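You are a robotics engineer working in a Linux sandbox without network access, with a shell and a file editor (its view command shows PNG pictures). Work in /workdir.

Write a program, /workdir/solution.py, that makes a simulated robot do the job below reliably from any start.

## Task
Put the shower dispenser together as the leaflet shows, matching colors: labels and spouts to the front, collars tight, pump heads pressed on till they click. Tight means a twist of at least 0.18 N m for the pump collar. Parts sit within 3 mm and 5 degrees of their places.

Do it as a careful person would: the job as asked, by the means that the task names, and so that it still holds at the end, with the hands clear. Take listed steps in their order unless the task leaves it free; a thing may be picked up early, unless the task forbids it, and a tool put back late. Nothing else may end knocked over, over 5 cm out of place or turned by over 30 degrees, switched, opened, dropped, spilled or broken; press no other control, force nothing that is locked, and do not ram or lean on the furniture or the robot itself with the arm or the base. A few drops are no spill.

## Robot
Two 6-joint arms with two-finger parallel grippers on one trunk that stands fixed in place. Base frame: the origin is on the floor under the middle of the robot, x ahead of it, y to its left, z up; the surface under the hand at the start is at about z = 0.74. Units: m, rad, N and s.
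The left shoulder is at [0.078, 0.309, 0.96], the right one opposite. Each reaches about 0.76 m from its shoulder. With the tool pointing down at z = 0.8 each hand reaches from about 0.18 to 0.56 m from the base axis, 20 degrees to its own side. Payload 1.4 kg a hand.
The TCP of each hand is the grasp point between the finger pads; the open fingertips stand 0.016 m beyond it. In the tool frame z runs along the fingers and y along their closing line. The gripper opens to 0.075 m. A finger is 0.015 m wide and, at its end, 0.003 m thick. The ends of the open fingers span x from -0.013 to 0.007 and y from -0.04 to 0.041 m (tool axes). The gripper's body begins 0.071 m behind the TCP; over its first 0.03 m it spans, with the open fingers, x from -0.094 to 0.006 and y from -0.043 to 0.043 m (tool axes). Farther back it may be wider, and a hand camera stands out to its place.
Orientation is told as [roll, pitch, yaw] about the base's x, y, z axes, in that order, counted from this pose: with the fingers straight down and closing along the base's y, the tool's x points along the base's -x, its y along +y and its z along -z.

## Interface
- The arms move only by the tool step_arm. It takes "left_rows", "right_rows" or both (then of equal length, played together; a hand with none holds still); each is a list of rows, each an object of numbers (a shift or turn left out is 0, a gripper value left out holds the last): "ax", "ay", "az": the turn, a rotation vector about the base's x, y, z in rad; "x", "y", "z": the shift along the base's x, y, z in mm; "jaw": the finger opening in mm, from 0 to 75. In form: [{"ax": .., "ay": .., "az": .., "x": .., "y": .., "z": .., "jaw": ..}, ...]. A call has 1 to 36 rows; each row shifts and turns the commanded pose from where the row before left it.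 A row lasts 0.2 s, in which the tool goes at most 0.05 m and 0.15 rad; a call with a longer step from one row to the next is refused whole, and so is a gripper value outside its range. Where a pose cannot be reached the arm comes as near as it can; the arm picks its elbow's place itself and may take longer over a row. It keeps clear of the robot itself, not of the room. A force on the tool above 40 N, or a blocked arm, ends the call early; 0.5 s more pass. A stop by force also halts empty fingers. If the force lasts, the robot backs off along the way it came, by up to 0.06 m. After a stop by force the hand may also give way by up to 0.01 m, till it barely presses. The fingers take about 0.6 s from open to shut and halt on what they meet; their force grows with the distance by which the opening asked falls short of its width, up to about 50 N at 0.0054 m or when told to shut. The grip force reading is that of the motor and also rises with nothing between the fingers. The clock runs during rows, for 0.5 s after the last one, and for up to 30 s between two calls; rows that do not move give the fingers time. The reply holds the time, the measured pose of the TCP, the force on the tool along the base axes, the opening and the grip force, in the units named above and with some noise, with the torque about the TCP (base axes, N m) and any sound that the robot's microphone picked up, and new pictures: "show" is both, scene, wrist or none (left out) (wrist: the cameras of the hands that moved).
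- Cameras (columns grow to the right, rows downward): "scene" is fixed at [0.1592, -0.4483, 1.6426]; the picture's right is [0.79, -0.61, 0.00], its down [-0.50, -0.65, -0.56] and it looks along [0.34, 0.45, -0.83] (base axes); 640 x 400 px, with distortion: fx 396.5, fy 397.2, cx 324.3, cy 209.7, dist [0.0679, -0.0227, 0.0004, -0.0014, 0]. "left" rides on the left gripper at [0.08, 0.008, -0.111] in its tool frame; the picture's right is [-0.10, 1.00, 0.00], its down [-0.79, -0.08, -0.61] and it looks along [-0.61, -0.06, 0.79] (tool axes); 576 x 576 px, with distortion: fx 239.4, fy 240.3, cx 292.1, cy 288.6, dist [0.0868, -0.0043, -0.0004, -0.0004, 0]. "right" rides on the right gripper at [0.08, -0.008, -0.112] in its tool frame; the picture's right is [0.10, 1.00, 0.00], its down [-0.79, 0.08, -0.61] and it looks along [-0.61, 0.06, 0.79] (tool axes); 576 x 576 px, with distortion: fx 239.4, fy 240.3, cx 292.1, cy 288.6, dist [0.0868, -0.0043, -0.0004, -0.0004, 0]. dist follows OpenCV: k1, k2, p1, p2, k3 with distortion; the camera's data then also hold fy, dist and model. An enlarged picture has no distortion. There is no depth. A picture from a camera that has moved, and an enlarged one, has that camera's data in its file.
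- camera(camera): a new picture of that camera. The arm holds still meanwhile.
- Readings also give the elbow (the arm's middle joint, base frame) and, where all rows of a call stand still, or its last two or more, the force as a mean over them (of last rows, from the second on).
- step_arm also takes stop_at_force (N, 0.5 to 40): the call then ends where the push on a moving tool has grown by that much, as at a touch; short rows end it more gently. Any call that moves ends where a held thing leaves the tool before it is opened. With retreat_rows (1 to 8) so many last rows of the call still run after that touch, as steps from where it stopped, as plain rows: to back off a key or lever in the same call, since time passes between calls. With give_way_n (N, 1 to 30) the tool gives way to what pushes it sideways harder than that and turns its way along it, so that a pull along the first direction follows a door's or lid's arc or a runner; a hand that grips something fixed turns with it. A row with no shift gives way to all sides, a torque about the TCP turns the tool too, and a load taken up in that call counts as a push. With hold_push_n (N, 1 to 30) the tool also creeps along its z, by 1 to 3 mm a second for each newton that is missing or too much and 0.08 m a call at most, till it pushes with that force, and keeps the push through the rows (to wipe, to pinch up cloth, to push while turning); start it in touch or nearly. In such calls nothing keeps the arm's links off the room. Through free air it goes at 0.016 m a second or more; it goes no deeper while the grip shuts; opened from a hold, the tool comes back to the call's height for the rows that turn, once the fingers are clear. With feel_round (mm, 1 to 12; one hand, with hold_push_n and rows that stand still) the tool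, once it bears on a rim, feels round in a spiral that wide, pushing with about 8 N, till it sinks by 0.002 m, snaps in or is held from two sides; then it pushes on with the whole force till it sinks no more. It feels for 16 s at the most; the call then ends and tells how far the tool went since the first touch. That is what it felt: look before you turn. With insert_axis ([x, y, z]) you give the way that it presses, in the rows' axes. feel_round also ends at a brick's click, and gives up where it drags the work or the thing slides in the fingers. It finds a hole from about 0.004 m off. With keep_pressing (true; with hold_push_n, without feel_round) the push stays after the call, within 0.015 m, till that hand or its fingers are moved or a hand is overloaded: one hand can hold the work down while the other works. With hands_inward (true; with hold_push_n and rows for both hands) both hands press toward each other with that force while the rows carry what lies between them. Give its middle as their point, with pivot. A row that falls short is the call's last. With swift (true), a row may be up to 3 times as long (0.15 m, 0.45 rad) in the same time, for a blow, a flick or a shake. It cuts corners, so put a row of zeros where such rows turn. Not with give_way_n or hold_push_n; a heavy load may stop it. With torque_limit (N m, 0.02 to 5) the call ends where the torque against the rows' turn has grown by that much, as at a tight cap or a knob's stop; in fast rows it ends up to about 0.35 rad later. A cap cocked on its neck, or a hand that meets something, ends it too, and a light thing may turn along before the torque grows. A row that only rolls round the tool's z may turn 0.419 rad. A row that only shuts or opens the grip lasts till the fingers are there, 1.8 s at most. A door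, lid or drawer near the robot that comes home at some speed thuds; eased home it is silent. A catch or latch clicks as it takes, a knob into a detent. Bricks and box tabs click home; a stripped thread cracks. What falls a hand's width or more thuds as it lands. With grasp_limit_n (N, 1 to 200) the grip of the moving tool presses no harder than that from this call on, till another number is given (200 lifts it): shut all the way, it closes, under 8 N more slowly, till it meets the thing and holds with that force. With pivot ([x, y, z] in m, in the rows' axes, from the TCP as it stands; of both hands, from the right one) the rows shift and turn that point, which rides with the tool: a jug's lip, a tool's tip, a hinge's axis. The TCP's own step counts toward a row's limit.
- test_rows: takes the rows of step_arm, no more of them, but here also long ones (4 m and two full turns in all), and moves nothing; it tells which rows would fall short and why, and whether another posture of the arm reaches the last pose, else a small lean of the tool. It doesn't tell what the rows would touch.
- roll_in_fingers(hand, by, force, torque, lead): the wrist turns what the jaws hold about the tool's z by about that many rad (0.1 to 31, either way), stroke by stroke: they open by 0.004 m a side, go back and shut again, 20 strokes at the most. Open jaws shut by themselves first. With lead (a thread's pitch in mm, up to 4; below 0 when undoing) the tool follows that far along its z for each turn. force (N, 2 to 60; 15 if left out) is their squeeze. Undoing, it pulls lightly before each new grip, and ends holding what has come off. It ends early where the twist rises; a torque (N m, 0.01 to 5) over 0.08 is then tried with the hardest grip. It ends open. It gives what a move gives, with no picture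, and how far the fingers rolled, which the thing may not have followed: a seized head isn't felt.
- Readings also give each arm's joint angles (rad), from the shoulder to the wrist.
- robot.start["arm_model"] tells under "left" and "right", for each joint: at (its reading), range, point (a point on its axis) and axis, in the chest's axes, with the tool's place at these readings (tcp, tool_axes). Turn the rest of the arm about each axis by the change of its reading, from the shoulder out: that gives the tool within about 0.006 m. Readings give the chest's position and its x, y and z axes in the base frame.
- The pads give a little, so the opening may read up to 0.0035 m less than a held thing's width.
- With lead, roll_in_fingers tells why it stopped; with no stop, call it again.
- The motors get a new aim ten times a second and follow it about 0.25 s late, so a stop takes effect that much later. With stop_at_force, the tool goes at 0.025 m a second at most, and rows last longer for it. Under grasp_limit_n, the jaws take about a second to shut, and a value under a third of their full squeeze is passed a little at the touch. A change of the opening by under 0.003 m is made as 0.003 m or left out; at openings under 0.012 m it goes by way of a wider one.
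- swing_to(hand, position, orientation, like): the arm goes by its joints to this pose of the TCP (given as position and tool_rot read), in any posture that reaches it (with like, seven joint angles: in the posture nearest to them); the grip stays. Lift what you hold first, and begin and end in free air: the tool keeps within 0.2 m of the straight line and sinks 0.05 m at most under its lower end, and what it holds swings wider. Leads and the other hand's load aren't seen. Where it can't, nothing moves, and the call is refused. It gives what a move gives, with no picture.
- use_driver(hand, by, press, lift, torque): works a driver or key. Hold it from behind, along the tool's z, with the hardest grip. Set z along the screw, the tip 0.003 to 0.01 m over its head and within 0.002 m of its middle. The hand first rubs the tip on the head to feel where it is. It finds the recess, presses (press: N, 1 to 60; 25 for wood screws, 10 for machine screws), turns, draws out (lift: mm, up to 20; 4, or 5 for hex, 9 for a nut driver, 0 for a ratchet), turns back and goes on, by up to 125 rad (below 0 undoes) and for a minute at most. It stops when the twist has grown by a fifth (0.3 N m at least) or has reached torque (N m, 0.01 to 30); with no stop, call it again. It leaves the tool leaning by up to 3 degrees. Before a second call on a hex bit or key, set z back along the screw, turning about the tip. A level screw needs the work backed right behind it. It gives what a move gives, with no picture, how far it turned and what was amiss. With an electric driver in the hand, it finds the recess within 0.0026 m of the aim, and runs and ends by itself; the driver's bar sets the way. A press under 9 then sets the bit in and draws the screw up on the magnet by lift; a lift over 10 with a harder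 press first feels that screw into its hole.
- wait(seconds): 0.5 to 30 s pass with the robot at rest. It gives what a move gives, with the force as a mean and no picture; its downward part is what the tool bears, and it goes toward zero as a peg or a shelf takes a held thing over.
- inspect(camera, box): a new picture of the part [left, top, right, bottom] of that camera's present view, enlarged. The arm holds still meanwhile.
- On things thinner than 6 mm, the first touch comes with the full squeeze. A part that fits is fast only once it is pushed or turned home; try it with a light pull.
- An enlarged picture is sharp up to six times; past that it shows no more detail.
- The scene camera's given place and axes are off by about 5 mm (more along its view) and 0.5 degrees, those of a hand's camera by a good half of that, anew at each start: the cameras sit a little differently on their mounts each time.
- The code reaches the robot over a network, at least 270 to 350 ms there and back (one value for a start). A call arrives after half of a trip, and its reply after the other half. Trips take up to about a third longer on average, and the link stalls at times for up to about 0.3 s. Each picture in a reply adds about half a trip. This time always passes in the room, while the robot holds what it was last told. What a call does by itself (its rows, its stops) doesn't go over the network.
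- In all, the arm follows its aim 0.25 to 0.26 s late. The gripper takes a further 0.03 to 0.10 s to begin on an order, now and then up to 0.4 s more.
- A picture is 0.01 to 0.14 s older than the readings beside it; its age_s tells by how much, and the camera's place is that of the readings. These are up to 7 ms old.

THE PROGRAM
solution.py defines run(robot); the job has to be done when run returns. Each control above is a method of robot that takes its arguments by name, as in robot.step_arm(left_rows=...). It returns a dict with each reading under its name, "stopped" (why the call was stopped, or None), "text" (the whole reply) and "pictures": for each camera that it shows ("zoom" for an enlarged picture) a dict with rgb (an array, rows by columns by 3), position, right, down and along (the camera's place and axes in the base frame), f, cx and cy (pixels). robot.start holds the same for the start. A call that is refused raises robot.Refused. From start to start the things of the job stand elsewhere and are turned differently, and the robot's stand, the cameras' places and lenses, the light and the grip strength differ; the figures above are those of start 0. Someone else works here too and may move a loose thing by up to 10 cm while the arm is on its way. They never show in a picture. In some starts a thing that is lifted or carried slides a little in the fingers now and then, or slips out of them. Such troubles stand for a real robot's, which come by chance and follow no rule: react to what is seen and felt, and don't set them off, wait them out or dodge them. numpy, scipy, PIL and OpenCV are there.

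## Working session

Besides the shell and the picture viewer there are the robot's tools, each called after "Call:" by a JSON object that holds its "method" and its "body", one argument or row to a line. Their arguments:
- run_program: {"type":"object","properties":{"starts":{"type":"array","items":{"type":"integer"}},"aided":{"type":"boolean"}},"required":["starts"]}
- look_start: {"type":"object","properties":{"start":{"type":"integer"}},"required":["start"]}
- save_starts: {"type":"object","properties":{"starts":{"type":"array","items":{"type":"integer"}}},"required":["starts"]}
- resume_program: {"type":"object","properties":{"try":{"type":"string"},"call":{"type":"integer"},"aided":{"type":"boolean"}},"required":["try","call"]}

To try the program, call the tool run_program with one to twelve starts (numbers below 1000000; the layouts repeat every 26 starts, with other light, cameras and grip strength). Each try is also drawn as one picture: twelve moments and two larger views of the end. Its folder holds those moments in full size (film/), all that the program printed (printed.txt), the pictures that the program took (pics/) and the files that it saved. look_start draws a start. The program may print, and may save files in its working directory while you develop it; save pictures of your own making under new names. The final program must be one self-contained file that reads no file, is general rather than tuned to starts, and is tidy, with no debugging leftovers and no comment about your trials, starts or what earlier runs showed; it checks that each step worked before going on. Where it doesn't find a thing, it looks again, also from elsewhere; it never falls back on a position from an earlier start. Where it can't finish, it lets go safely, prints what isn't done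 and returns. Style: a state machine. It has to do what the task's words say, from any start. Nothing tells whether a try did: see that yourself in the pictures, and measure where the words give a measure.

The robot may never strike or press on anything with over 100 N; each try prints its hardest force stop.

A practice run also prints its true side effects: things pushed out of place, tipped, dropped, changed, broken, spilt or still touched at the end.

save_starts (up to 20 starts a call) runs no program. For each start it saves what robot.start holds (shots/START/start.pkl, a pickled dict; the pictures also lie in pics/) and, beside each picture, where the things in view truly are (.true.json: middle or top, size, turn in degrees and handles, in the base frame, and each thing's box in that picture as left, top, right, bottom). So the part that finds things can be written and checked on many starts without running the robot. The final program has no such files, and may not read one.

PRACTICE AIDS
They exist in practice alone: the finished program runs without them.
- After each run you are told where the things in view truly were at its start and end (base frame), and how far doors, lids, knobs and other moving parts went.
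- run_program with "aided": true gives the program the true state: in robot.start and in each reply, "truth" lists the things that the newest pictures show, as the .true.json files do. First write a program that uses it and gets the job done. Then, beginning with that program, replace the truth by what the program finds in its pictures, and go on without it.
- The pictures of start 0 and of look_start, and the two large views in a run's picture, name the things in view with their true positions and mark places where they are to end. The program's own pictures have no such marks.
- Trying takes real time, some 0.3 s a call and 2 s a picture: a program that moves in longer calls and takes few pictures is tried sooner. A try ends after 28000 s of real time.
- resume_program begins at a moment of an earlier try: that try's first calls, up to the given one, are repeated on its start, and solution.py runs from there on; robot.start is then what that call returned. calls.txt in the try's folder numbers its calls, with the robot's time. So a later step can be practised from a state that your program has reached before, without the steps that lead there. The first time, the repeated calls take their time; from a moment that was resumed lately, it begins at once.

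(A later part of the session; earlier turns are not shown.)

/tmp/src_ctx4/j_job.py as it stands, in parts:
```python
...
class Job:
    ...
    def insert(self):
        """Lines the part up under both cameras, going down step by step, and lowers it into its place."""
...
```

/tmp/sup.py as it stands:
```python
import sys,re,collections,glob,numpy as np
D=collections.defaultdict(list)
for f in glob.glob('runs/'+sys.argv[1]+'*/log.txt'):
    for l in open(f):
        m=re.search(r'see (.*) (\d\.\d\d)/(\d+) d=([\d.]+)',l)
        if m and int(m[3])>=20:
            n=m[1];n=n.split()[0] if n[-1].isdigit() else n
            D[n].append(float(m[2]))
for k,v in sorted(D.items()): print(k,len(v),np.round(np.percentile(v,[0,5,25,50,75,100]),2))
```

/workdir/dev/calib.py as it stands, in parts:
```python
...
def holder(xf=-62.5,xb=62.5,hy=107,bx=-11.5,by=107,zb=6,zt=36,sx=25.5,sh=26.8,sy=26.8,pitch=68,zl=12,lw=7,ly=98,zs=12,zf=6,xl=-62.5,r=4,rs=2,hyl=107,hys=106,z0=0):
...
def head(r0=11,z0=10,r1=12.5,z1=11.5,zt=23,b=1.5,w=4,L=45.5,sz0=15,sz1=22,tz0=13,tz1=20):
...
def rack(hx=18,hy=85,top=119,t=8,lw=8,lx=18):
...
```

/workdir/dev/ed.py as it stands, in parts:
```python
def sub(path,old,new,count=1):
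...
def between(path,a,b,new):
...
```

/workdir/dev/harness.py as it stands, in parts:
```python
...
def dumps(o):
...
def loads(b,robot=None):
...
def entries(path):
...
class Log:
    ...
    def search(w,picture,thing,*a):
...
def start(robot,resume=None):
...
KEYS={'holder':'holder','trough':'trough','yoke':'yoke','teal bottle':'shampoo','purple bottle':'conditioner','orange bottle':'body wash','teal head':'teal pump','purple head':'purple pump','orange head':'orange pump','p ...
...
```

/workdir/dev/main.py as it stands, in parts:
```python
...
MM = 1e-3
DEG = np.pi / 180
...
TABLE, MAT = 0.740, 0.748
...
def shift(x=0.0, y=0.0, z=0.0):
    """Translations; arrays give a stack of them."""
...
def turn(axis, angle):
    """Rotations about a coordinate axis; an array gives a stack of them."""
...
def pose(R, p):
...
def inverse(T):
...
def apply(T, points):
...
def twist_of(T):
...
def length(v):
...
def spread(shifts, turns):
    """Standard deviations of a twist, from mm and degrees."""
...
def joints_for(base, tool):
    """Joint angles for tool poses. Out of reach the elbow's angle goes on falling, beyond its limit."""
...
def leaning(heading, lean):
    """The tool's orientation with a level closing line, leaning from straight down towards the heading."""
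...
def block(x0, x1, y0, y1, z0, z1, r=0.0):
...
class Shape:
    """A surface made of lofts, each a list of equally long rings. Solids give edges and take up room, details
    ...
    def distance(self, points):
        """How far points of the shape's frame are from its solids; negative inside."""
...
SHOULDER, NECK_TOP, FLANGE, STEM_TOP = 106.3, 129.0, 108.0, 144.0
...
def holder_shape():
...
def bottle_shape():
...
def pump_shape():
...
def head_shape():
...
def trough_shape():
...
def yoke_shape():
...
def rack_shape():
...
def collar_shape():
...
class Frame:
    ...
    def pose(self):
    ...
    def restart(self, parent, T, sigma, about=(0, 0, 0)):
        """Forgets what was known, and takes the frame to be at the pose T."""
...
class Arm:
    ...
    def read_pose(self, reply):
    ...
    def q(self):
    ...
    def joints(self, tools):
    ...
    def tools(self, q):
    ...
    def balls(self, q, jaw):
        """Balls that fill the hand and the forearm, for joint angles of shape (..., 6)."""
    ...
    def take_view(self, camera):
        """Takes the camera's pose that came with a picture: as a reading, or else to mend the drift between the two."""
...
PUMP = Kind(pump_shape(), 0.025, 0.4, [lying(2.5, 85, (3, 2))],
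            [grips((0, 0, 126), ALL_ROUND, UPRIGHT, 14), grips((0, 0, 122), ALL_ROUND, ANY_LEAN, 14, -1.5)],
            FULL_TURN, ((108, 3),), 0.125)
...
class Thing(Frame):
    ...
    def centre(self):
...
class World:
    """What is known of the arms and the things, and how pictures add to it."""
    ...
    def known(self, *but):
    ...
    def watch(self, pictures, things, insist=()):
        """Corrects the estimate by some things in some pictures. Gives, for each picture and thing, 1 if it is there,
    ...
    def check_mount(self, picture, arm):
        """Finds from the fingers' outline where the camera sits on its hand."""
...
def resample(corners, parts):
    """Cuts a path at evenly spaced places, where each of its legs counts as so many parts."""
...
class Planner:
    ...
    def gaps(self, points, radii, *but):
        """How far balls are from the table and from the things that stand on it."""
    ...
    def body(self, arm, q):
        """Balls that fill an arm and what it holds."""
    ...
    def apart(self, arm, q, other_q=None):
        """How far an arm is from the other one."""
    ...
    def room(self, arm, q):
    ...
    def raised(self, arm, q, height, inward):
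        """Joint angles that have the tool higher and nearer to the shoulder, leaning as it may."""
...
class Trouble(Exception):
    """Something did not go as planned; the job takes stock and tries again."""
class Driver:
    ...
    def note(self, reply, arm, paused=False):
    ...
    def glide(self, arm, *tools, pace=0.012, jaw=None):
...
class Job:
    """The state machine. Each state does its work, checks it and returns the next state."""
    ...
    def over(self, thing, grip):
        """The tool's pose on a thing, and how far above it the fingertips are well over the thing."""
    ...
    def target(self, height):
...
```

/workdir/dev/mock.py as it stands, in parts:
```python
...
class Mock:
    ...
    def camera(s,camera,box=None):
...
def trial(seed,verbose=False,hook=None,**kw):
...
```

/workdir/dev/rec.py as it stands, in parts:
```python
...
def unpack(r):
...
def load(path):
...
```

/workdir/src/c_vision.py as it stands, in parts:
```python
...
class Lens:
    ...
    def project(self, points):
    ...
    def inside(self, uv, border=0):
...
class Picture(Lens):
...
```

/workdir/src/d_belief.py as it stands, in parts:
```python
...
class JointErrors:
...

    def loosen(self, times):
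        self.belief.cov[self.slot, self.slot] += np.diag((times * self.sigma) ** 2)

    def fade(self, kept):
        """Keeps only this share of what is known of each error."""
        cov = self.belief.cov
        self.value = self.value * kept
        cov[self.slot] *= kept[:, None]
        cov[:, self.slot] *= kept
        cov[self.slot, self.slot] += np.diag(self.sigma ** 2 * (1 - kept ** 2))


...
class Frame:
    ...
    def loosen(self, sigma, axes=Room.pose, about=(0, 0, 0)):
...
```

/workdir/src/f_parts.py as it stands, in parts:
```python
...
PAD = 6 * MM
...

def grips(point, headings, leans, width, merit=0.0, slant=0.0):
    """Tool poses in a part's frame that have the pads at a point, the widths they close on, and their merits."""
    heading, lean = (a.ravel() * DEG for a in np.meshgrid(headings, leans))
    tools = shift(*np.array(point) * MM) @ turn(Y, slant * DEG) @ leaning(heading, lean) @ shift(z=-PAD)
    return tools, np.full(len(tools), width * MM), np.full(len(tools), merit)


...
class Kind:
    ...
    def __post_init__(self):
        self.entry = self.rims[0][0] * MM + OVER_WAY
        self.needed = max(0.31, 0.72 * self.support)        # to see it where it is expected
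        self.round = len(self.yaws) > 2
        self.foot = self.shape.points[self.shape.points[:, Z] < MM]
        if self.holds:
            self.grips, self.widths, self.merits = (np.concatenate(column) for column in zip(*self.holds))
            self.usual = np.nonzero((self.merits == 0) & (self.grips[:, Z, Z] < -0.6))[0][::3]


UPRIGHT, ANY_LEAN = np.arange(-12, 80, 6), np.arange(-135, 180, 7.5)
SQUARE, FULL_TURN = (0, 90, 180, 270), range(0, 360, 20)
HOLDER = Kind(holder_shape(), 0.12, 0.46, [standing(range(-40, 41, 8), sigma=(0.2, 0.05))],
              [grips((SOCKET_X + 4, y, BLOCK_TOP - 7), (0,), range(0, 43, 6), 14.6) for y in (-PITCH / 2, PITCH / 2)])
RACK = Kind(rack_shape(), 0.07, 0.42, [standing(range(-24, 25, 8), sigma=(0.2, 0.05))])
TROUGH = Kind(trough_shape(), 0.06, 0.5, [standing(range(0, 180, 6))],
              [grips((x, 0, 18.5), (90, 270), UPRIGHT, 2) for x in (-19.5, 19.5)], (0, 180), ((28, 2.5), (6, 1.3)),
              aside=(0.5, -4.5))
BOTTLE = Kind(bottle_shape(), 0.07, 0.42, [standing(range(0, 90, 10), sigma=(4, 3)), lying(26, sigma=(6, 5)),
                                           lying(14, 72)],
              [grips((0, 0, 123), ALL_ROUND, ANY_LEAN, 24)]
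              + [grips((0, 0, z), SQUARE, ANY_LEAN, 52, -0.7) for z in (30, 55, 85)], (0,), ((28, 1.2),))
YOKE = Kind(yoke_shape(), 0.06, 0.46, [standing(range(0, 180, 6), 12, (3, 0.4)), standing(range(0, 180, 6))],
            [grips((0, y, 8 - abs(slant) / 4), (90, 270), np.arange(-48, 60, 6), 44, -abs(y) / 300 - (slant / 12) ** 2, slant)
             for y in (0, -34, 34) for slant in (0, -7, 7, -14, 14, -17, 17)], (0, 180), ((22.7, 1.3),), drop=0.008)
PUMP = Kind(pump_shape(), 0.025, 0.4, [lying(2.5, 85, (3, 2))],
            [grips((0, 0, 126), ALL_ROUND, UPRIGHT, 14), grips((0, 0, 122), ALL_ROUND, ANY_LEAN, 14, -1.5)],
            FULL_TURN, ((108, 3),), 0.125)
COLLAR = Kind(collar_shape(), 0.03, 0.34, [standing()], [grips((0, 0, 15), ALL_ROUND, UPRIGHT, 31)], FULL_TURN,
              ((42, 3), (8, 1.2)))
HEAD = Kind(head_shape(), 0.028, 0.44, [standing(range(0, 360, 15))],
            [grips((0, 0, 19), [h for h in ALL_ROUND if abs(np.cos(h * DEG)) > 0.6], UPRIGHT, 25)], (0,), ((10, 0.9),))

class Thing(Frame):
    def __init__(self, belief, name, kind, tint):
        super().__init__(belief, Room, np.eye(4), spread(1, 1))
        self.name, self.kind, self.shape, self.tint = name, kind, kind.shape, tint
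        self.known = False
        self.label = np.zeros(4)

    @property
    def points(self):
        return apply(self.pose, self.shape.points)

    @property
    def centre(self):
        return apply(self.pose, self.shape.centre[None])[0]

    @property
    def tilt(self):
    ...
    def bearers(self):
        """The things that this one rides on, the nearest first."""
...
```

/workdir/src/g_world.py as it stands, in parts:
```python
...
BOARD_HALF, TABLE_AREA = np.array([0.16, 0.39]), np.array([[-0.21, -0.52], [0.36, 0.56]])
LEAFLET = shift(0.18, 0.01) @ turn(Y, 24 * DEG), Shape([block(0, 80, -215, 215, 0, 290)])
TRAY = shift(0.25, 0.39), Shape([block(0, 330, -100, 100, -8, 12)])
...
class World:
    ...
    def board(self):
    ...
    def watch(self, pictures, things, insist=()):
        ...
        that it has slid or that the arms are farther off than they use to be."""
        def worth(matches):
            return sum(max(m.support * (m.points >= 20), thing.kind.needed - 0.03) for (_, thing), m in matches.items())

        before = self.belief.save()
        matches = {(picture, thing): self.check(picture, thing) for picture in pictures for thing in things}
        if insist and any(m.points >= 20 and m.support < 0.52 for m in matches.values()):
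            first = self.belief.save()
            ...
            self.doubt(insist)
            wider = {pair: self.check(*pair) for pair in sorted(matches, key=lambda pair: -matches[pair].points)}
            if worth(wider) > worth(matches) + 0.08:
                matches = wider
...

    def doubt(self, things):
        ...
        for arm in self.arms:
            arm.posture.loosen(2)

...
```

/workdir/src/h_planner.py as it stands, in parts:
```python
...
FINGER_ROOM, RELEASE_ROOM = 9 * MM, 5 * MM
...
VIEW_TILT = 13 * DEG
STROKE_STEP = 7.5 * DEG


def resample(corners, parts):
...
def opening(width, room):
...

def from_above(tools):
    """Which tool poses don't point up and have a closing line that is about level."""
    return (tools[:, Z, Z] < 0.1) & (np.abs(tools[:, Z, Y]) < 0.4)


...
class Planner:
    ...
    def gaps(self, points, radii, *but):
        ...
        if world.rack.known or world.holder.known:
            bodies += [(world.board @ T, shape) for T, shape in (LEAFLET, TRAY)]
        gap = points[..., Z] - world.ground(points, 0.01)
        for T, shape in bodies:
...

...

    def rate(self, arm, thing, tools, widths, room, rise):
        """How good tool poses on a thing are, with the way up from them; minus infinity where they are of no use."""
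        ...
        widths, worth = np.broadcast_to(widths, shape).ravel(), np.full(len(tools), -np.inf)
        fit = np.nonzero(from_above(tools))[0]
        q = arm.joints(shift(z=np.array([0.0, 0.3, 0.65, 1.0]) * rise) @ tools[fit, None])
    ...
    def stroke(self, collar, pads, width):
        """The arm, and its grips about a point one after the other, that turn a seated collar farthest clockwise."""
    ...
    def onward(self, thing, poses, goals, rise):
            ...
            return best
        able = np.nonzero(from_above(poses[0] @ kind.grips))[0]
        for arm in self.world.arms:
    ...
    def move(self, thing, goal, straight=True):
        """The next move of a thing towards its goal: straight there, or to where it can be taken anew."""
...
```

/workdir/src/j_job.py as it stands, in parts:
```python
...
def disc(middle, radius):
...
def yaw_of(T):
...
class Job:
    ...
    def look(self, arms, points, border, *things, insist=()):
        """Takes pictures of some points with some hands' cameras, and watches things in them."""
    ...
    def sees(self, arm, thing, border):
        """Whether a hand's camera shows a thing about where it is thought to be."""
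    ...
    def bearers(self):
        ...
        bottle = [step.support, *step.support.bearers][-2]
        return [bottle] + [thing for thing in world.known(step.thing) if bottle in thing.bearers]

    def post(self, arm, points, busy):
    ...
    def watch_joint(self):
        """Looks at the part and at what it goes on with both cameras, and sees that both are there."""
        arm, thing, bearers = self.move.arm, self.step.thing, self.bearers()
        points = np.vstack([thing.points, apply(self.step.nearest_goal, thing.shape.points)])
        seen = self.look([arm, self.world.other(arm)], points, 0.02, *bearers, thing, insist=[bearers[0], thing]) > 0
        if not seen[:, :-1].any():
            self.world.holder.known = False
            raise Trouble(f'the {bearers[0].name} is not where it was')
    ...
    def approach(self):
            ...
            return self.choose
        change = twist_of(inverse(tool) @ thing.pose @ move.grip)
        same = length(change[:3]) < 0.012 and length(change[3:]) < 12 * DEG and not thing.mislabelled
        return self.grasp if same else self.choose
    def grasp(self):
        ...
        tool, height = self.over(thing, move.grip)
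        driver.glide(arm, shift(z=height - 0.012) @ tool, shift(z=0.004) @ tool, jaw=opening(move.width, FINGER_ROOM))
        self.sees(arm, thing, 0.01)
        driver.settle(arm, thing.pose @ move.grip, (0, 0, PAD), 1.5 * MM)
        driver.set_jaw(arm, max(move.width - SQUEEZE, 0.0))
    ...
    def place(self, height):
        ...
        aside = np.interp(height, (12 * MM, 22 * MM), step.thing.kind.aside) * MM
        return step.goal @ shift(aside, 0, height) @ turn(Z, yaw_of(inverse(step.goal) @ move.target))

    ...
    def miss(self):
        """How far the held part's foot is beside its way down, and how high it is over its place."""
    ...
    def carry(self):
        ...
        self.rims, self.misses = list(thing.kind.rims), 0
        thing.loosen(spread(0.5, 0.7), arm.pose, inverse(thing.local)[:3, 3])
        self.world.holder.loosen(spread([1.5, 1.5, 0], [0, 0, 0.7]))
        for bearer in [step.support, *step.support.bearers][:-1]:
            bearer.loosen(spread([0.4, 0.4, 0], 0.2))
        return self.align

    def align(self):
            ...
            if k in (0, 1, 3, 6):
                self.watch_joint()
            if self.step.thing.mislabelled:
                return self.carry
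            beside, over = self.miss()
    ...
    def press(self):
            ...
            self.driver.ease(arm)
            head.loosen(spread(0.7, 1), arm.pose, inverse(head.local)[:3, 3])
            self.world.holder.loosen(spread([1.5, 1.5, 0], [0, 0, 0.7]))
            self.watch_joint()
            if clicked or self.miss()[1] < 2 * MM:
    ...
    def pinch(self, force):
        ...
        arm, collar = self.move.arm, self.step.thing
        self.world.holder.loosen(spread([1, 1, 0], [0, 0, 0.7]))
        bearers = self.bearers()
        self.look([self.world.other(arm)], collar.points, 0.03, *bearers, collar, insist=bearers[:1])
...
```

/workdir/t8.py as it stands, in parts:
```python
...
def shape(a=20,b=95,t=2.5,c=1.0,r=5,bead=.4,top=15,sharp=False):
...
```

```bash
cd /workdir && ls -lt dev | head -40; cat dev/rec.py; cat dev/sup.py; ls runs; du -sh runs; df -h /workdir | tail -1
```

```text
total 192
-rw-r--r-- 1 agent agent 107952 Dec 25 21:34 main.py
-rw-r--r-- 1 agent agent   1793 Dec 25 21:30 sup.py
-rw-r--r-- 1 agent agent    657 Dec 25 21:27 est.py
-rw-r--r-- 1 agent agent   1459 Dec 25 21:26 tr.py
drwxr-xr-x 2 agent agent   4096 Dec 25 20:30 __pycache__
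-rw-r--r-- 1 agent agent    157 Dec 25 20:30 full.py
-rw-r--r-- 1 agent agent  11531 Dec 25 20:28 mock.py
-rw-r--r-- 1 agent agent   5625 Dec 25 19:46 harness.py
-rw-r--r-- 1 agent agent   3945 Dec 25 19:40 fitshape.py
-rw-r--r-- 1 agent agent    392 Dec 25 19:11 ed.py
-rw-r--r-- 1 agent agent   3668 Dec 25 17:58 dbg.py
-rw-r--r-- 1 agent agent   7168 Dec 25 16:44 calib.py
-rw-r--r-- 1 agent agent   1372 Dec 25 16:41 rec.py
-rw-r--r-- 1 agent agent   6717 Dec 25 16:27 mesh.py
-rw-r--r-- 1 agent agent   1353 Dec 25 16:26 tools.py
-rw-r--r-- 1 agent agent   2779 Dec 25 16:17 simple.py
-rw-r--r-- 1 agent agent   3020 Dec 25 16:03 kin.py
"""Development only: records every call and reply."""
import time, pickle, cv2, numpy as np
def pack(r):
    r = dict(r)
    ps = {}
    for k, p in (r.get('pictures') or {}).items():
        p = dict(p); p['png'] = cv2.imencode('.png', p.pop('rgb'), [cv2.IMWRITE_PNG_COMPRESSION, 1])[1]; ps[k] = p
    r['pictures'] = ps
    return r
def unpack(r):
    r = dict(r); ps = {}
    for k, p in r['pictures'].items():
        p = dict(p); p['rgb'] = cv2.imdecode(p.pop('png'), 1); ps[k] = p
    r['pictures'] = ps
    return r
class Rec:
    def __init__(self, robot, path='rec.pkl'):
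        self._r = robot; self.Refused = robot.Refused; self.start = robot.start
        self._f = open(path, 'wb'); self.n = 0; self.tag = None; self.last = robot.start
        self._put('start', {}, robot.start)
    def _put(self, name, kw, r):
        pickle.dump((self.n, name, kw, pack(r), self.tag), self._f); self._f.flush()
    def __getattr__(self, name):
        def call(**kw):
            self.n += 1
            t = time.time(); r = getattr(self._r, name)(**kw); r['real'] = time.time() - t; r['cpu'] = time.process_time()
            self._put(name, kw, r); self.last = r
            return r
        return call
def load(path):
    out = []
    with open(path, 'rb') as f:
        while True:
            try: out.append(pickle.load(f))
            except EOFError: return out
"""support of true and of displaced poses on recorded pictures"""
import sys;sys.path.insert(0,'/workdir/dev')
from harness import *
import rec
W=World(pickle.load(open('/workdir/shots/0/start.pkl','rb')));TH={t.name:t for t in W.things}
R=np.random.default_rng(0);out=[]
for spec in sys.argv[2:]:
    run,last,every=spec.split(':');ov={}
    for e in entries(f'/workdir/runs/{run}/ov.pkl'):
        d=ov.setdefault(e[0],{})
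        if e[1] not in d or e[3]>d[e[1]][3]: d[e[1]]=e
    k=0
    for n,name,kw,r,tag in entries(f'/workdir/runs/{run}/rec.pkl'):
        if n>int(last): break
        if n not in ov or not r['pictures']: continue
        k+=1
        if k%int(every): continue
        p=Picture(list(rec.unpack(r)['pictures'].values())[0],None)
        for _,nm,T,sup,poses,hands in ov[n].values():
            t=TH[nm];bl=np.vstack([apply(P,TH[k].shape.triangles) for k,P in poses.items() if k!=nm]+[apply(P,hand_shape(round(w/MM)).triangles) for P,w in hands])
            A=adjoint(shift(*t.shape.centre));cov=lambda a,b:(A*spread(a,b)**2)@A.T
            m=register(p,t.shape,t.tint,T,cov(1,.7),bl)
            if m.points<20: continue
            a=R.uniform(0,7);f=register(p,t.shape,t.tint,shift(.022*np.cos(a),.022*np.sin(a))@T,cov(4,3),bl)
            far=length((f.T-T)@np.r_[t.shape.centre,1])>.008
            out.append((run,n,nm,m.support,m.points,f.support if far and f.points>=20 else np.nan,f.points))
pickle.dump(out,open(sys.argv[1],'wb'))
for key in ('holder','rack','trough','bottle','yoke','pump','collar','head'):
    for lo,hi in ((20,100),(100,999)):
        s=np.array([(o[3],o[5]) for o in out if key in o[2] and lo<=o[4]<hi])
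        if len(s): print(key,lo,len(s),'true',np.percentile(s[:,0],[0,3,10,50]),'false',np.nanpercentile(s[:,1],[50,90,97,100]))
002_start0
003_start7
004_start7
005_start7
006_start7
007_start10
007_start2
007_start4
007_start7
008_start7
009_start111
009_start137
009_start33
009_start59
009_start7
009_start85
011_start26
011_start27
011_start28
011_start29
011_start30
011_start31
011_start32
011_start34
011_start35
011_start36
011_start37
011_start38
012_start36
013_start30
013_start33
013_start36
014_start30
015_start30
016_start30
017_start30
018_start26
018_start27
018_start33
1.3G	runs
/dev/vda        252G  2.9G   79G   4% /
```

```bash
cd /workdir && head -c 1500 runs/011_start27/log.txt; python3 - <<'E'
import sys;sys.path.insert(0,'/workdir/dev')
from harness import *
for n,name,kw,r,tag in entries('/workdir/runs/011_start27/rec.pkl'):
    print(n,name,{k:(len(v) if 'rows' in k else v) for k,v in kw.items()},len(r.get('truth',[])))
E
python3 -c "
import json;d=json.load(open('/workdir/shots/27/pics/000_scene.true.json'));print(type(d));print([ (t['name'],t.get('centre'),t.get('yaw'),t.get('tilt')) for t in (d if isinstance(d,list) else d['things'])])"
```

```text
0 start {} 14
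1 inspect {'camera': 'left', 'box': [192, 214, 406, 428]} 14
2 inspect {'camera': 'right', 'box': [177, 213, 391, 428]} 14
3 step_arm {'left_rows': 11} 16
4 inspect {'camera': 'left', 'box': [110, 0, 503, 394]} 16
5 step_arm {'right_rows': 12} 16
6 inspect {'camera': 'right', 'box': [83, 0, 462, 379]} 16
7 inspect {'camera': 'right', 'box': [127, 0, 422, 295]} 16
8 step_arm {'right_rows': 8} 16
9 inspect {'camera': 'right', 'box': [120, 0, 437, 317]} 16
10 inspect {'camera': 'left', 'box': [156, 74, 353, 271]} 16
11 step_arm {'left_rows': 5} 16
12 inspect {'camera': 'left', 'box': [134, 0, 453, 319]} 16
13 step_arm {'left_rows': 6} 16
14 inspect {'camera': 'left', 'box': [172, 17, 426, 271]} 16
<class 'dict'>
[('square shampoo bottle', [0.462, 0.283, 0.812], -26.0, 0), ('dip tube pump', [0.608, -0.23, 0.831], -90.0, 0), ('square conditioner bottle', [0.566, 0.26, 0.812], 179.0, 0), ('dip tube pump', [0.608, -0.28, 0.831], -90.0, 0), ('square body wash bottle', [0.762, 0.257, 0.766], 85.0, 90), ('dip tube pump', [0.608, -0.33, 0.831], -90.0, 0), ('bamboo neck yoke', [0.403, -0.275, 0.763], -90.0, 0), ('long drip trough', [0.409, 0.008, 0.755], -73.0, 0), ('pump collar', [0.522, -0.222, 0.757], 148.0, 0), ('teal pump head', [0.382, 0.296, 0.759], -75.0, 0), ('pump collar', [0.503, -0.275, 0.757], -90.0, 0), ('purple pump head', [0.382, 0.151, 0.759], -110.0, 0), ('pump collar', [0.503, -0.34, 0.757], -90.0, 0), ('orange pump head', [0.42, 0.215, 0.759], 77.0, 0)]head: cannot open 'runs/011_start27/log.txt' for reading: No such file or directory
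```

```bash
cd /workdir && cat > dev/srch.py <<'E'
"""search candidates on recorded survey pictures, against the truth"""
import sys;sys.path.insert(0,'/workdir/dev')
from harness import *
import rec
out=[]
for run in sys.argv[2:]:
    E=list(entries(f'/workdir/runs/{run}/rec.pkl'));st=rec.unpack(E[0][3]);job=Job(type('R',(),dict(start=st))());w=job.world
    truth={}
    for e in E:
        for t in e[3].get('truth',[]): truth[t['name'],tuple(t['centre'])]=t
    mg0=World.match_guess;cands=[]
    def mg(w,p,t,T,rest):
        m=mg0(w,p,t,T,rest);cands.append((m,p.camera.pose@m.T));return m
    w.match_guess=lambda *a:mg(w,*a)
    for n,name,kw,r,_ in E[1:]:
        if name=='step_arm':
            arm=w.arms[int('right_rows' in kw)];arm.command=joints_for(arm.mount,arm.read_pose(r));job.driver.note(r,arm);continue
        arm=w.arms[int(kw['camera']=='right')];p=Picture(list(rec.unpack(r)['pictures'].values())[0],arm.camera);arm.take_view(p.read)
        if n<3: w.check_mount(p,arm);continue
        C=arm.camera.pose;ray=C[:3,:3]@np.r_[(p.size/2-p.c)/p.f,1];mid=C[:3,3]+ray*(MAT-C[2,3])/ray[2]
        w.watch([p],[t for t in w.known() if length(t.centre-mid)<.27])
        for t in w.things:
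            if t.known or t.kind is PUMP or not (w.holder.known or t is w.holder): continue
            cands.clear();ok=w.search(p,t,mid,.2);key=KEYS.get(t.name) or KEYS.get(t.name.split()[0],'zzz')
            tc=[np.array(x['centre']) for x in truth.values() if key in x['name']]
            if t is w.rack: tc=[np.mean([x['centre'] for x in truth.values() if 'dip' in x['name']],0)]
            if t is w.holder and not tc: tc=[np.mean([x['centre'] for x in truth.values() if 'dip' in x['name']],0)+[-.065,.26,0]]
            for m,T in cands:
                if m.points<40: continue
                c=apply(T,t.shape.centre[None])[0];d=min(length((c-x)[:2]) for x in tc)
                out.append((run,n,t.name,m.support,d,ok,bool(p.inside(p.project(apply(m.T,t.shape.points))).mean()>.75)))
            if ok:
                d=min(length((t.centre-x)[:2]) for x in tc)
                if d>.015: print(run,n,t.name,'FALSE? %.0f'%(d*1e3))
            if ok and t is w.rack:
                for pump,y in zip(w.pumps,(.05,0,-.05)): pump.restart(w.rack,w.rack.pose@shift(0,y,.011),spread(1,1));pump.known=True
    print(run,'missing',[t.name for t in w.things if not t.known],flush=True)
pickle.dump(out,open(sys.argv[1],'wb'))
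E
(python3 dev/srch.py /tmp/s1.pkl 011_start{26,27,28,29,30,31} > /tmp/s1.txt 2>&1 & python3 dev/srch.py /tmp/s2.pkl 011_start{32,34,35,36,37,38} > /tmp/s2.txt 2>&1; wait); cat /tmp/s1.txt /tmp/s2.txt
cat > /tmp/ss.py <<'E'
import pickle,numpy as np
np.set_printoptions(precision=2,suppress=True,linewidth=200)
o=pickle.load(open('/tmp/s1.pkl','rb'))+pickle.load(open('/tmp/s2.pkl','rb'))
for key in ('holder','rack','trough','bottle','yoke','collar','head'):
    best={}
    for run,n,nm,s,d,ok,whole in o:
        if key in nm and whole: k=(run,n,nm,d<.02);best[k]=max(best.get(k,0),s)
    print(key,'true',np.sort([v for k,v in best.items() if k[3]])[:14],'false',np.sort([v for k,v in best.items() if not k[3]])[::-1][:10])
E
python3 /tmp/ss.py
```

```text
011_start26 6 orange bottle FALSE? 37
011_start26 missing []
011_start27 4 rack FALSE? 18
011_start27 6 purple bottle FALSE? 16
011_start27 7 teal bottle FALSE? 25
011_start27 14 orange bottle FALSE? 16
011_start27 missing []
011_start28 4 holder FALSE? 15
011_start28 6 trough FALSE? 17
011_start28 7 orange bottle FALSE? 45
011_start28 9 yoke FALSE? 23
011_start28 missing ['collar 3']
011_start29 missing []
011_start30 4 holder FALSE? 17
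011_start30 4 orange bottle FALSE? 31
011_start30 missing ['rack', 'teal bottle', 'purple bottle', 'yoke', 'pump 1', 'pump 2', 'pump 3', 'collar 2', 'collar 3', 'teal head', 'purple head', 'orange head']
011_start31 4 holder FALSE? 15
011_start31 4 rack FALSE? 20
011_start31 4 orange bottle FALSE? 19
011_start31 missing ['purple bottle', 'yoke', 'collar 1', 'collar 2', 'collar 3', 'teal head', 'orange head']
011_start32 4 holder FALSE? 16
011_start32 4 rack FALSE? 24
011_start32 4 yoke FALSE? 20
011_start32 4 collar 1 FALSE? 20
011_start32 4 collar 2 FALSE? 23
011_start32 6 collar 3 FALSE? 351
011_start32 missing []
011_start34 4 holder FALSE? 16
011_start34 4 orange bottle FALSE? 21
011_start34 missing ['rack', 'teal bottle', 'purple bottle', 'yoke', 'trough', 'pump 1', 'pump 2', 'pump 3', 'collar 1', 'collar 2', 'collar 3', 'teal head', 'purple head', 'orange head']
011_start35 missing ['teal bottle', 'purple bottle', 'orange bottle', 'yoke', 'trough', 'collar 1', 'collar 2', 'collar 3', 'teal head', 'purple head', 'orange head']
011_start36 6 purple bottle FALSE? 18
011_start36 7 purple head FALSE? 25
011_start36 7 orange head FALSE? 28
011_start36 9 yoke FALSE? 19
011_start36 9 collar 1 FALSE? 19
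011_start36 9 collar 2 FALSE? 18
011_start36 9 collar 3 FALSE? 19
011_start36 12 teal head FALSE? 25
011_start36 missing []
011_start37 6 orange bottle FALSE? 35
011_start37 missing ['collar 3']
011_start38 12 orange bottle FALSE? 50
011_start38 missing ['collar 3']
holder true [0.62 0.73 0.74 0.74 0.76 0.76 0.77 0.78 0.78 0.78] false [0.78 0.74 0.23]
rack true [0.5  0.52 0.57 0.6  0.64 0.65 0.65 0.66 0.71] false [0.57 0.33 0.33 0.32 0.29 0.27 0.25 0.13]
trough true [0.62 0.63 0.67 0.67 0.67 0.68 0.71 0.71 0.74 0.74 0.75 0.82 0.89] false [0.52 0.35 0.3  0.28 0.27 0.22 0.2  0.19 0.19 0.17]
bottle true [0.41 0.48 0.53 0.57 0.57 0.58 0.64 0.67 0.69 0.69 0.71 0.71 0.71 0.71] false [0.81 0.74 0.71 0.65 0.64 0.58 0.58 0.57 0.52 0.51]
yoke true [0.63 0.69 0.69 0.71 0.73 0.75] false [0.7  0.58 0.36 0.32 0.29 0.29 0.27 0.26 0.23 0.22]
collar true [0.13 0.3  0.44 0.51 0.62 0.62 0.65 0.67 0.68 0.7  0.7  0.72 0.73 0.75] false [0.85 0.85 0.35 0.3  0.29 0.28 0.26 0.26 0.25 0.24]
head true [0.56 0.58 0.6  0.64 0.64 0.65 0.69 0.72 0.72 0.75 0.76 0.76 0.77 0.77] false [0.78 0.74 0.7  0.44 0.33 0.29 0.26 0.24 0.2  0.19]
```

```bash
cd /workdir && mkdir -p v && python3 - <<'E'
import sys;sys.path.insert(0,'/workdir/dev')
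from harness import *
import rec
ims=[]
for run,ns in (('011_start27',(12,14)),('011_start28',(12,14)),('011_start32',(12,14)),('011_start37',(12,14))):
    E=[e for e in entries(f'/workdir/runs/{run}/rec.pkl') if e[3]['pictures'] and e[2].get('camera')=='left']
    p=list(rec.unpack(E[-1][3])['pictures'].values())[0]
    ims.append(cv2.resize(p['rgb'],(480,480)))
sc=[]
for s in (1,2,6,11):
    p=pickle.load(open(f'/workdir/shots/{s}/start.pkl','rb'))['pictures']['scene']['rgb'];sc.append(cv2.resize(p[:300,:480],(480,300)))
cv2.imwrite('v/a.png',np.vstack([np.hstack(ims),np.hstack(sc)])[...,::-1])
E
```

```text
(no output)
```

View /workdir/v/a.png

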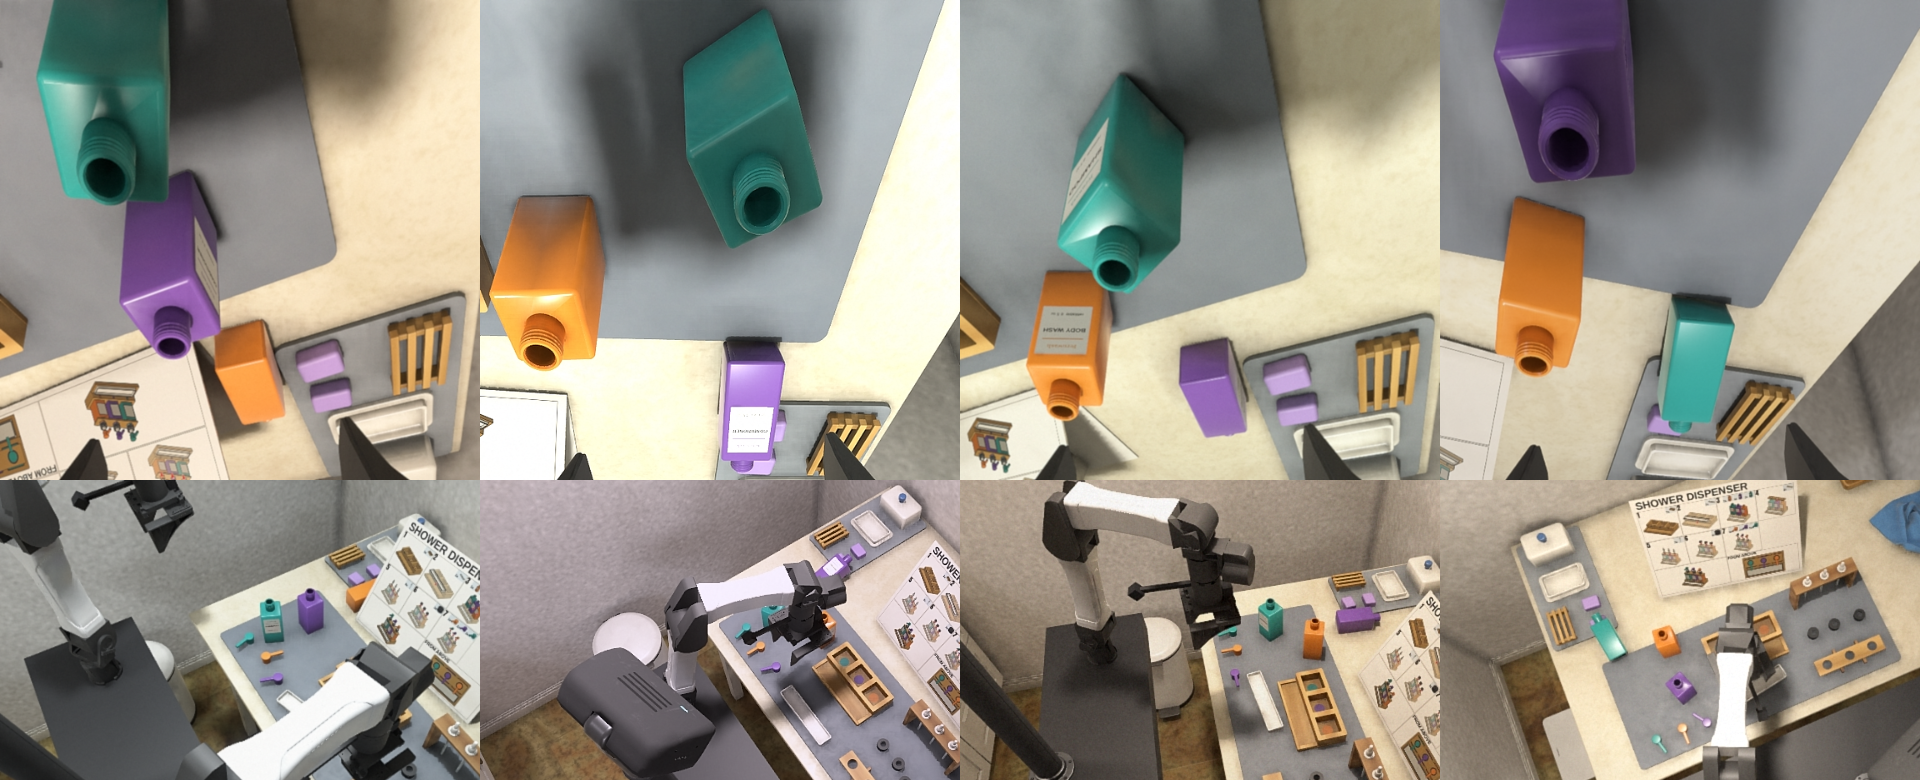

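```bash
cd /workdir && python3 - <<'E'
import sys;sys.path.insert(0,'dev')
from ed import *
# 1 thresholds
f='src/f_parts.py'
sub(f,"max(0.31, 0.72 * self.support)","max(0.35, 0.82 * self.support)")
sub(f,"holder_shape(), 0.12, 0.46","holder_shape(), 0.12, 0.55")
sub(f,"rack_shape(), 0.07, 0.42","rack_shape(), 0.07, 0.45")
sub(f,"trough_shape(), 0.06, 0.5,","trough_shape(), 0.06, 0.54,")
sub(f,"bottle_shape(), 0.07, 0.42","bottle_shape(), 0.07, 0.45")
sub(f,"yoke_shape(), 0.06, 0.46","yoke_shape(), 0.06, 0.5")
sub(f,"pump_shape(), 0.025, 0.4,","pump_shape(), 0.025, 0.42,")
sub(f,"collar_shape(), 0.03, 0.34","collar_shape(), 0.03, 0.42")
sub(f,"head_shape(), 0.028, 0.44","head_shape(), 0.028, 0.48")
sub(f,"((10, 0.9),))","((14.5, 0.9),))")
sub(f,"def grips(point, headings, leans, width, merit=0.0, slant=0.0):\n    \"\"\"Tool poses in a part's frame that have the pads at a point, the widths they close on, and their merits.\"\"\"",
 "def grips(point, headings, leans, width, merit=0.0, slant=0.0, short=0.0):\n    \"\"\"Tool poses in a part's frame that have the pads at or short of a point, the widths they close on, and their\n    merits.\"\"\"")
sub(f,"leaning(heading, lean) @ shift(z=-PAD)","leaning(heading, lean) @ shift(z=-PAD - short * MM)")
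sub(f,"+ [grips((0, 0, z), SQUARE, ANY_LEAN, 52, -0.7) for z in (30, 55, 85)], (0,), ((28, 1.2),))",
 "+ [grips((0, 0, z), SQUARE, ANY_LEAN, 52, -0.7) for z in (30, 55, 85)]\n              + [grips((0, 0, z), SQUARE, ANY_LEAN, 52, -1.3, short=17) for z in (30, 100)], (0,), ((28, 1.2),))")
# 2 doubt
f='src/d_belief.py'
between(f,"    def loosen(self, times):","    def fade(","")
sub(f,"""    def fade(self, kept):
        \"\"\"Keeps only this share of what is known of each error.\"\"\"""","""    def fade(self, kept, times=1.0):
        \"\"\"Keeps only this share of what is known of each error; the rest may be so many times as large as usual.\"\"\"""")
sub(f,"np.diag(self.sigma ** 2 * (1 - kept ** 2))","np.diag((times * self.sigma) ** 2 * (1 - kept ** 2))")
f='src/g_world.py'
sub(f,"arm.posture.loosen(2)","arm.posture.fade(np.full(6, 0.6), 2.2)")
sub(f,"""            return sum(max(m.support * (m.points >= 20), thing.kind.needed - 0.03) for (_, thing), m in matches.items())
""","""            return sum(max(m.support - thing.kind.needed, -0.03) * min(m.points / 100, 1)
                       for (_, thing), m in matches.items())
""")
sub(f,"if insist and any(m.points >= 20 and m.support < 0.52 for m in matches.values()):",
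 "if insist and any(m.points >= 20 and m.support < thing.kind.needed + 0.12 * (m.points >= 60)\n                          for (_, thing), m in matches.items() if thing in insist or m.points >= 60):")
sub(f,"worth(matches) + 0.08","worth(matches) + 0.12")
sub(f,"LEAFLET = shift(0.18, 0.01) @ turn(Y, 24 * DEG), Shape([block(0, 80, -215, 215, 0, 290)])","LEAFLET = shift(0.18) @ turn(Y, 24 * DEG), Shape([block(0, 80, -200, 200, 0, 290)])")
f='src/h_planner.py'
sub(f,"""            bodies += [(world.board @ T, shape) for T, shape in (LEAFLET, TRAY)]
""","""            bodies += [(shift(world.board[X, 3], 0, MAT) @ LEAFLET[0], LEAFLET[1]), (world.board @ TRAY[0], TRAY[1])]
""")
sub(f,"""    \"\"\"Which tool poses don't point up and have a closing line that is about level.\"\"\"
    return (tools[:, Z, Z] < 0.1) & (np.abs(tools[:, Z, Y]) < 0.4)""","""    \"\"\"Which tool poses don't point up and have a closing line that slopes by no more than the slope given.\"\"\"
    return (tools[:, Z, Z] < 0.1) & (np.abs(tools[:, Z, Y]) < slope)""")
sub(f,"def from_above(tools):","def from_above(tools, slope):")
sub(f,"fit = np.nonzero(from_above(tools))[0]","fit = np.nonzero(from_above(tools, slope))[0]")
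sub(f,"def rate(self, arm, thing, tools, widths, room, rise):","def rate(self, arm, thing, tools, widths, room, rise, slope=STEEP):")
sub(f,"able = np.nonzero(from_above(poses[0] @ kind.grips))[0]","able = np.nonzero(from_above(poses[0] @ kind.grips, LEVEL))[0]")
sub(f,"STROKE_STEP = 7.5 * DEG\n","STROKE_STEP = 7.5 * DEG\nLEVEL, STEEP = 0.4, 0.87\n")
sub(f,"def rate(self, arm, thing, tools, widths, room, rise, slope=STEEP):","def rate(self, arm, thing, tools, widths, room, rise):")
sub(f,"fit = np.nonzero(from_above(tools, slope))[0]","fit = np.nonzero(from_above(tools, STEEP))[0]")
f='src/j_job.py'
between(f,"    @property\n    def nearest_goal","    @property\n    def stuck",'''    def goal_like(self, T):
        """Of the poses that the part may have in its place, the one nearest to a pose."""
        kind, yaw = self.thing.kind, yaw_of(inverse(self.goal) @ T)
        return self.goal @ turn(Z, yaw if kind.round else max(np.array(kind.yaws) * DEG, key=lambda a: np.cos(a - yaw)))

    @property
    def nearest_goal(self):
        return self.goal_like(self.thing.pose)

''')
sub(f,"return step.goal @ shift(aside, 0, height) @ turn(Z, yaw_of(inverse(step.goal) @ move.target))","return step.goal @ shift(aside, 0, height) @ inverse(step.goal) @ step.goal_like(move.target)")
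sub(f,"""        return [bottle] + [thing for thing in world.known(step.thing) if bottle in thing.bearers]
""","""        return [bottle] + [thing for thing in world.known(step.thing) if bottle in thing.bearers or thing is world.yoke]

    def unsettle(self):
        \"\"\"Allows for the part having slid in the fingers, and for what it goes on having been pushed.\"\"\"
        arm, step = self.move.arm, self.step
        if arm.held:
            arm.held.loosen(spread(0.6, 0.8), arm.pose, inverse(arm.held.local)[:3, 3])
        self.world.holder.loosen(spread([1.5, 1.5, 0], [0, 0, 0.7]))
        for bearer in [step.support, *step.support.bearers][:-1]:
            bearer.loosen(spread([0.3, 0.3, 0], 0.15))
""")
sub(f,"""        points = np.vstack([thing.points, apply(self.step.nearest_goal, thing.shape.points)])
""","""        points = np.vstack([thing.points, apply(self.step.nearest_goal, thing.shape.points)])
        if bearers[0].kind is BOTTLE:
            points = np.vstack([points, apply(bearers[0].pose, disc(np.array([0, 0, SHOULDER * MM]), 0.02))])
""")
sub(f,"""        thing.loosen(spread(0.5, 0.7), arm.pose, inverse(thing.local)[:3, 3])
        self.world.holder.loosen(spread([1.5, 1.5, 0], [0, 0, 0.7]))
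        for bearer in [step.support, *step.support.bearers][:-1]:
            bearer.loosen(spread([0.4, 0.4, 0], 0.2))
""","        self.unsettle()\n")
sub(f,"""        else:
            self.watch_joint()
        if self.miss()[1] < rim - 0.003:""","""        else:
            self.unsettle()
            self.watch_joint()
        if self.miss()[1] < rim - 0.003:""")
sub(f,"""            head.loosen(spread(0.7, 1), arm.pose, inverse(head.local)[:3, 3])
            self.world.holder.loosen(spread([1.5, 1.5, 0], [0, 0, 0.7]))
""","            self.unsettle()\n")
sub(f,"""        self.world.holder.loosen(spread([1.5, 1.5, 0], [0, 0, 0.7]))
        self.watch_joint()
        self.driver.glide(arm, self.stroke()[0])""","""        self.unsettle()
        self.watch_joint()
        self.driver.glide(arm, self.stroke()[0])""")
sub(f,"        self.world.holder.loosen(spread([1, 1, 0], [0, 0, 0.7]))\n","        self.unsettle()\n")
sub(f,"change = twist_of(inverse(tool) @ thing.pose @ move.grip)","change = twist_of(inverse(arm.pose) @ shift(z=height) @ thing.pose @ move.grip)")
sub(f,"same = length(change[:3]) < 0.012 and","same = length(change[:3]) < 0.025 and")
sub(f,"""        driver.glide(arm, shift(z=height - 0.012) @ tool, shift(z=0.004) @ tool, jaw=opening(move.width, FINGER_ROOM))
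        self.sees(arm, thing, 0.01)
""","""        heights = [height] * bool(length((tool - arm.pose)[:2, 3]) > 0.005) + [height - 0.012, 0.004]
        driver.glide(arm, *shift(z=heights) @ tool, jaw=opening(move.width, FINGER_ROOM))
        seen = self.look([arm], thing.points, 0.01, *thing.bearers[::-1], thing, insist=[thing])
        if seen[0, -1] < 0 and self.step.failures % 3 < 2:
            raise Trouble(f'the {thing.name} is not between the fingers')
""")
E
./build.sh && (python3 dev/mock.py 0 3 & python3 dev/mock.py 8 11; wait); python3 /tmp/t4.py 2>&1 | cut -c1-200 | tail -3
```

```text
The dispenser is together.
8 [0.45 0.08] placed 14  t=987 cpu=29 pics=208 trL2 boL29 boL23 boL38* boL82 yoL36 puL59 puR47 puR42 coL22 coL36 coR29 heL30 heL24 heL18 {('left', 'collar 2'): (-3, 364), ('right', 'yoke'): (-2, 421), ('right', 'collar 3'): (-2, 422)} ['screw: the fingers closed to 23 mm on the collar 1'] [7, 8, 6]
9 [0.55 0.03] placed 10  t=554 cpu=32 pics=133 trR41 hoL36* boL15* boL30 boR37 boL53* boR82* boL38 yoL49 puR59 puR54 puR48 coR41 coR36  ['approach: there is no free way for the left arm', 'approach: there is no free way for the left arm', 'approach: there is no free way for the left arm', 'approach: there is no free way for the left arm', 'approach: there is no free way for the left arm', 'approach: there is no free way for the left arm'] []
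The dispenser is together.
10 [ 0.55 -0.02] placed 14  t=1078 cpu=42 pics=226 trR36 hoR36* boL52 boL45* boL6* boL37 boL53* boR67 yoL54 puR55 puR48 puR48 coR47 coR41 coR35 heL53 heR42 heL42 {('left', 'yoke'): (-4, 405), ('left', 'teal bottle'): (-3, 405), ('right', 'collar 2'): (-1, 419), ('right', 'pump 3'): (-15, 473), ('right', 'collar 3'): (-16, 473), ('right', 'orange bottle'): (-5, 474), ('right', 'yoke'): (-8, 473)}  [8, 10, 9]
The dispenser is together.
0 [ 0.55 -0.02] placed 14  t=1146 cpu=53 pics=236 trR30 hoR35* boL15* boL30* boR30 boR37* boR38 boL52* boR83* boL45 yoL49 puR54 puR48 puR47 coR46 coR35 coR28 heR42 heL1* heL36 heR42 {('left', 'yoke'): (-3, 433), ('left', 'teal bottle'): (-2, 433), ('right', 'pump 3'): (-15, 503), ('right', 'collar 3'): (-15, 503), ('right', 'yoke'): (-9, 503), ('right', 'orange bottle'): (-6, 503)}  [8, 10, 8]
The dispenser is together.
1 [ 0.5  -0.02] placed 14  t=1052 cpu=40 pics=224 trR12 hoR29* boL37* boL38 boL52* boR23 boL68 yoR42 puR47 puR42 puR42 coR34 coR30 coR24 heL41 heR36 heL0* heL30 {('right', 'pump 3'): (-7, 439), ('right', 'collar 3'): (-5, 439), ('right', 'collar 2'): (-3, 446)}  [7, 8, 7]
The dispenser is together.
2 [0.45 0.13] placed 14  t=971 cpu=21 pics=203 trL1 boL22 boL15 boL15 yoL23 puL54 puR53 puR48 coL17 coL36 coL34 heL25 heL12 heL18 {('left', 'collar 3'): (-1, 466)}  [6, 6, 7]
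    T=b.pose@k.grips;q=arm.joints(T);m=np.degrees(np.minimum(arm.margin(q),arm.margin(arm.joints(shift(z=k.lift)@T))));ok=from_above(T)
                                                                                                                          ~~~~~~~~~~^^^
TypeError: from_above() missing 1 required positional argument: 'slope'
```

```bash
cd /workdir && cat > /tmp/t5.py <<'E'
import sys;sys.path.insert(0,'/workdir/dev')
from mock import *
def hook(m,job,state):
    if state.__name__=='recover':
        pickle.dump(dumps(job),open('/tmp/job.pkl','wb'));raise SystemExit
trial(9,hook=hook)
E
python3 /tmp/t5.py; cat > /tmp/t6.py <<'E'
import sys;sys.path.insert(0,'/workdir/dev')
from harness import *
job=loads(pickle.load(open('/tmp/job.pkl','rb')));w=job.world;mv=job.move;t=job.step.thing;p=job.planner
print(t.name,t.centre,mv.arm.name,mv.final)
for a in w.arms: print(a.name,np.degrees(a.q),a.pose[:3,3],p.room(a,a.q[None]),p.gaps(*p.body(a,a.q[None])).min())
tool,h=job.over(t,mv.grip);q=mv.arm.joints(shift(z=h)@tool);print(np.degrees(q),p.room(mv.arm,q[None]),p.apart(mv.arm,q[None]),mv.target[:3,3])
E
python3 /tmp/t6.py
```

```text
collar 1 [ 0.56 -0.17  0.76] left True
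left [-24.07  11.18  80.72  39.36 -20.55 -16.89] [0.47 0.07 1.09] [0.23] 0.23275358835985077
right [-17.25  -8.24  92.92  83.66   3.79  17.14] [ 0.27 -0.37  1.06] [0.15] 0.15133337304029237
[-43.55  71.93  49.13   5.85   1.44   0.91] [0.01] [0.26] [0.58 0.09 0.88]
```

```bash
cd /workdir && cat >> /tmp/t6.py <<'E'
arm=mv.arm;goal=q
for inward,height in [(0,0),(0,.08),(0,.19),(.07,.13),(.15,.26)]:
    top=min(arm.pose[Z,3],arm.tools(goal)[Z,3])+height
    corners=np.array([arm.q]+[p.raised(arm,q,max(top-arm.tools(q)[Z,3],.3*height),inward) for q in (arm.q,goal) if height]+[goal])
    qq=resample(corners,np.abs(np.diff(corners,axis=0))@[35,35,30,15,12,7]+.01);G=p.gaps(*p.body(arm,qq))
    print(inward,height,(p.room(arm,qq)[-22:]*1e3).round().astype(int),G.argmin(1)[-12:],len(G[0]),arm.tools(corners[-2])[:3,3])
pts,r=arm.balls(goal,arm.jaw);g=p.gaps(pts,r);k=g.argmin();print(k,pts[k],[(o.name,round(o.shape.distance(apply(inverse(o.pose),pts[k][None]))[0]-r[k],3)) for o in w.known() if o.shape.distance(apply(inverse(o.pose),pts[k][None]))[0]<.06])
E
python3 /tmp/t6.py
```

```text
collar 1 [ 0.56 -0.17  0.76] left True
left [-24.07  11.18  80.72  39.36 -20.55 -16.89] [0.47 0.07 1.09] [0.23] 0.23275358835985077
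right [-17.25  -8.24  92.92  83.66   3.79  17.14] [ 0.27 -0.37  1.06] [0.15] 0.15133337304029237
[-43.55  71.93  49.13   5.85   1.44   0.91] [0.01] [0.26] [0.58 0.09 0.88]
0 0 [ -8 -12 -14 -11  -9  -7  -6  -4  -4  -3  -2  -4  -8 -12 -12  -9  -6  -2   3   6   8  10] [22 28 28 28 28 28 28 28 28 28 28 28] 55 [0.47 0.07 1.09]
0 0.08 [29 27 26 25 23 21 20 19 19 20 21 23 26 29 30 23 14  7  4  5 10 10] [28 28 28 28 28 28 28 28 28 28 28 28] 55 [ 0.56 -0.16  0.87]
0 0.19 [172 170 168 166 164 162 159 107  98  53  46  40  36  34  33  25  16   9   6   6  10  10] [28 28 28 28 28 28 28 28 28 28 28 28] 55 [ 0.56 -0.16  0.98]
0.07 0.13 [29 26 25 23 20 19 16 13 11 10  6  2 -1 -3 -3 -2 -1  2  5  8  9 10] [28 28 28 28 28 28 28 28 28 28 28 28] 55 [ 0.51 -0.12  0.92]
0.15 0.26 [38 34 31 28 26 25 25 24 20 17 15 11  6  2  0 -1  0  1  4  8 10 10] [22 28 28 28 28 28 28 28 28 28 28 28] 55 [ 0.44 -0.05  1.04]
28 [ 0.57 -0.1   0.84] [('holder', np.float64(0.037)), ('orange bottle', np.float64(0.01)), ('yoke', np.float64(0.018)), ('pump 3', np.float64(0.031))]
```

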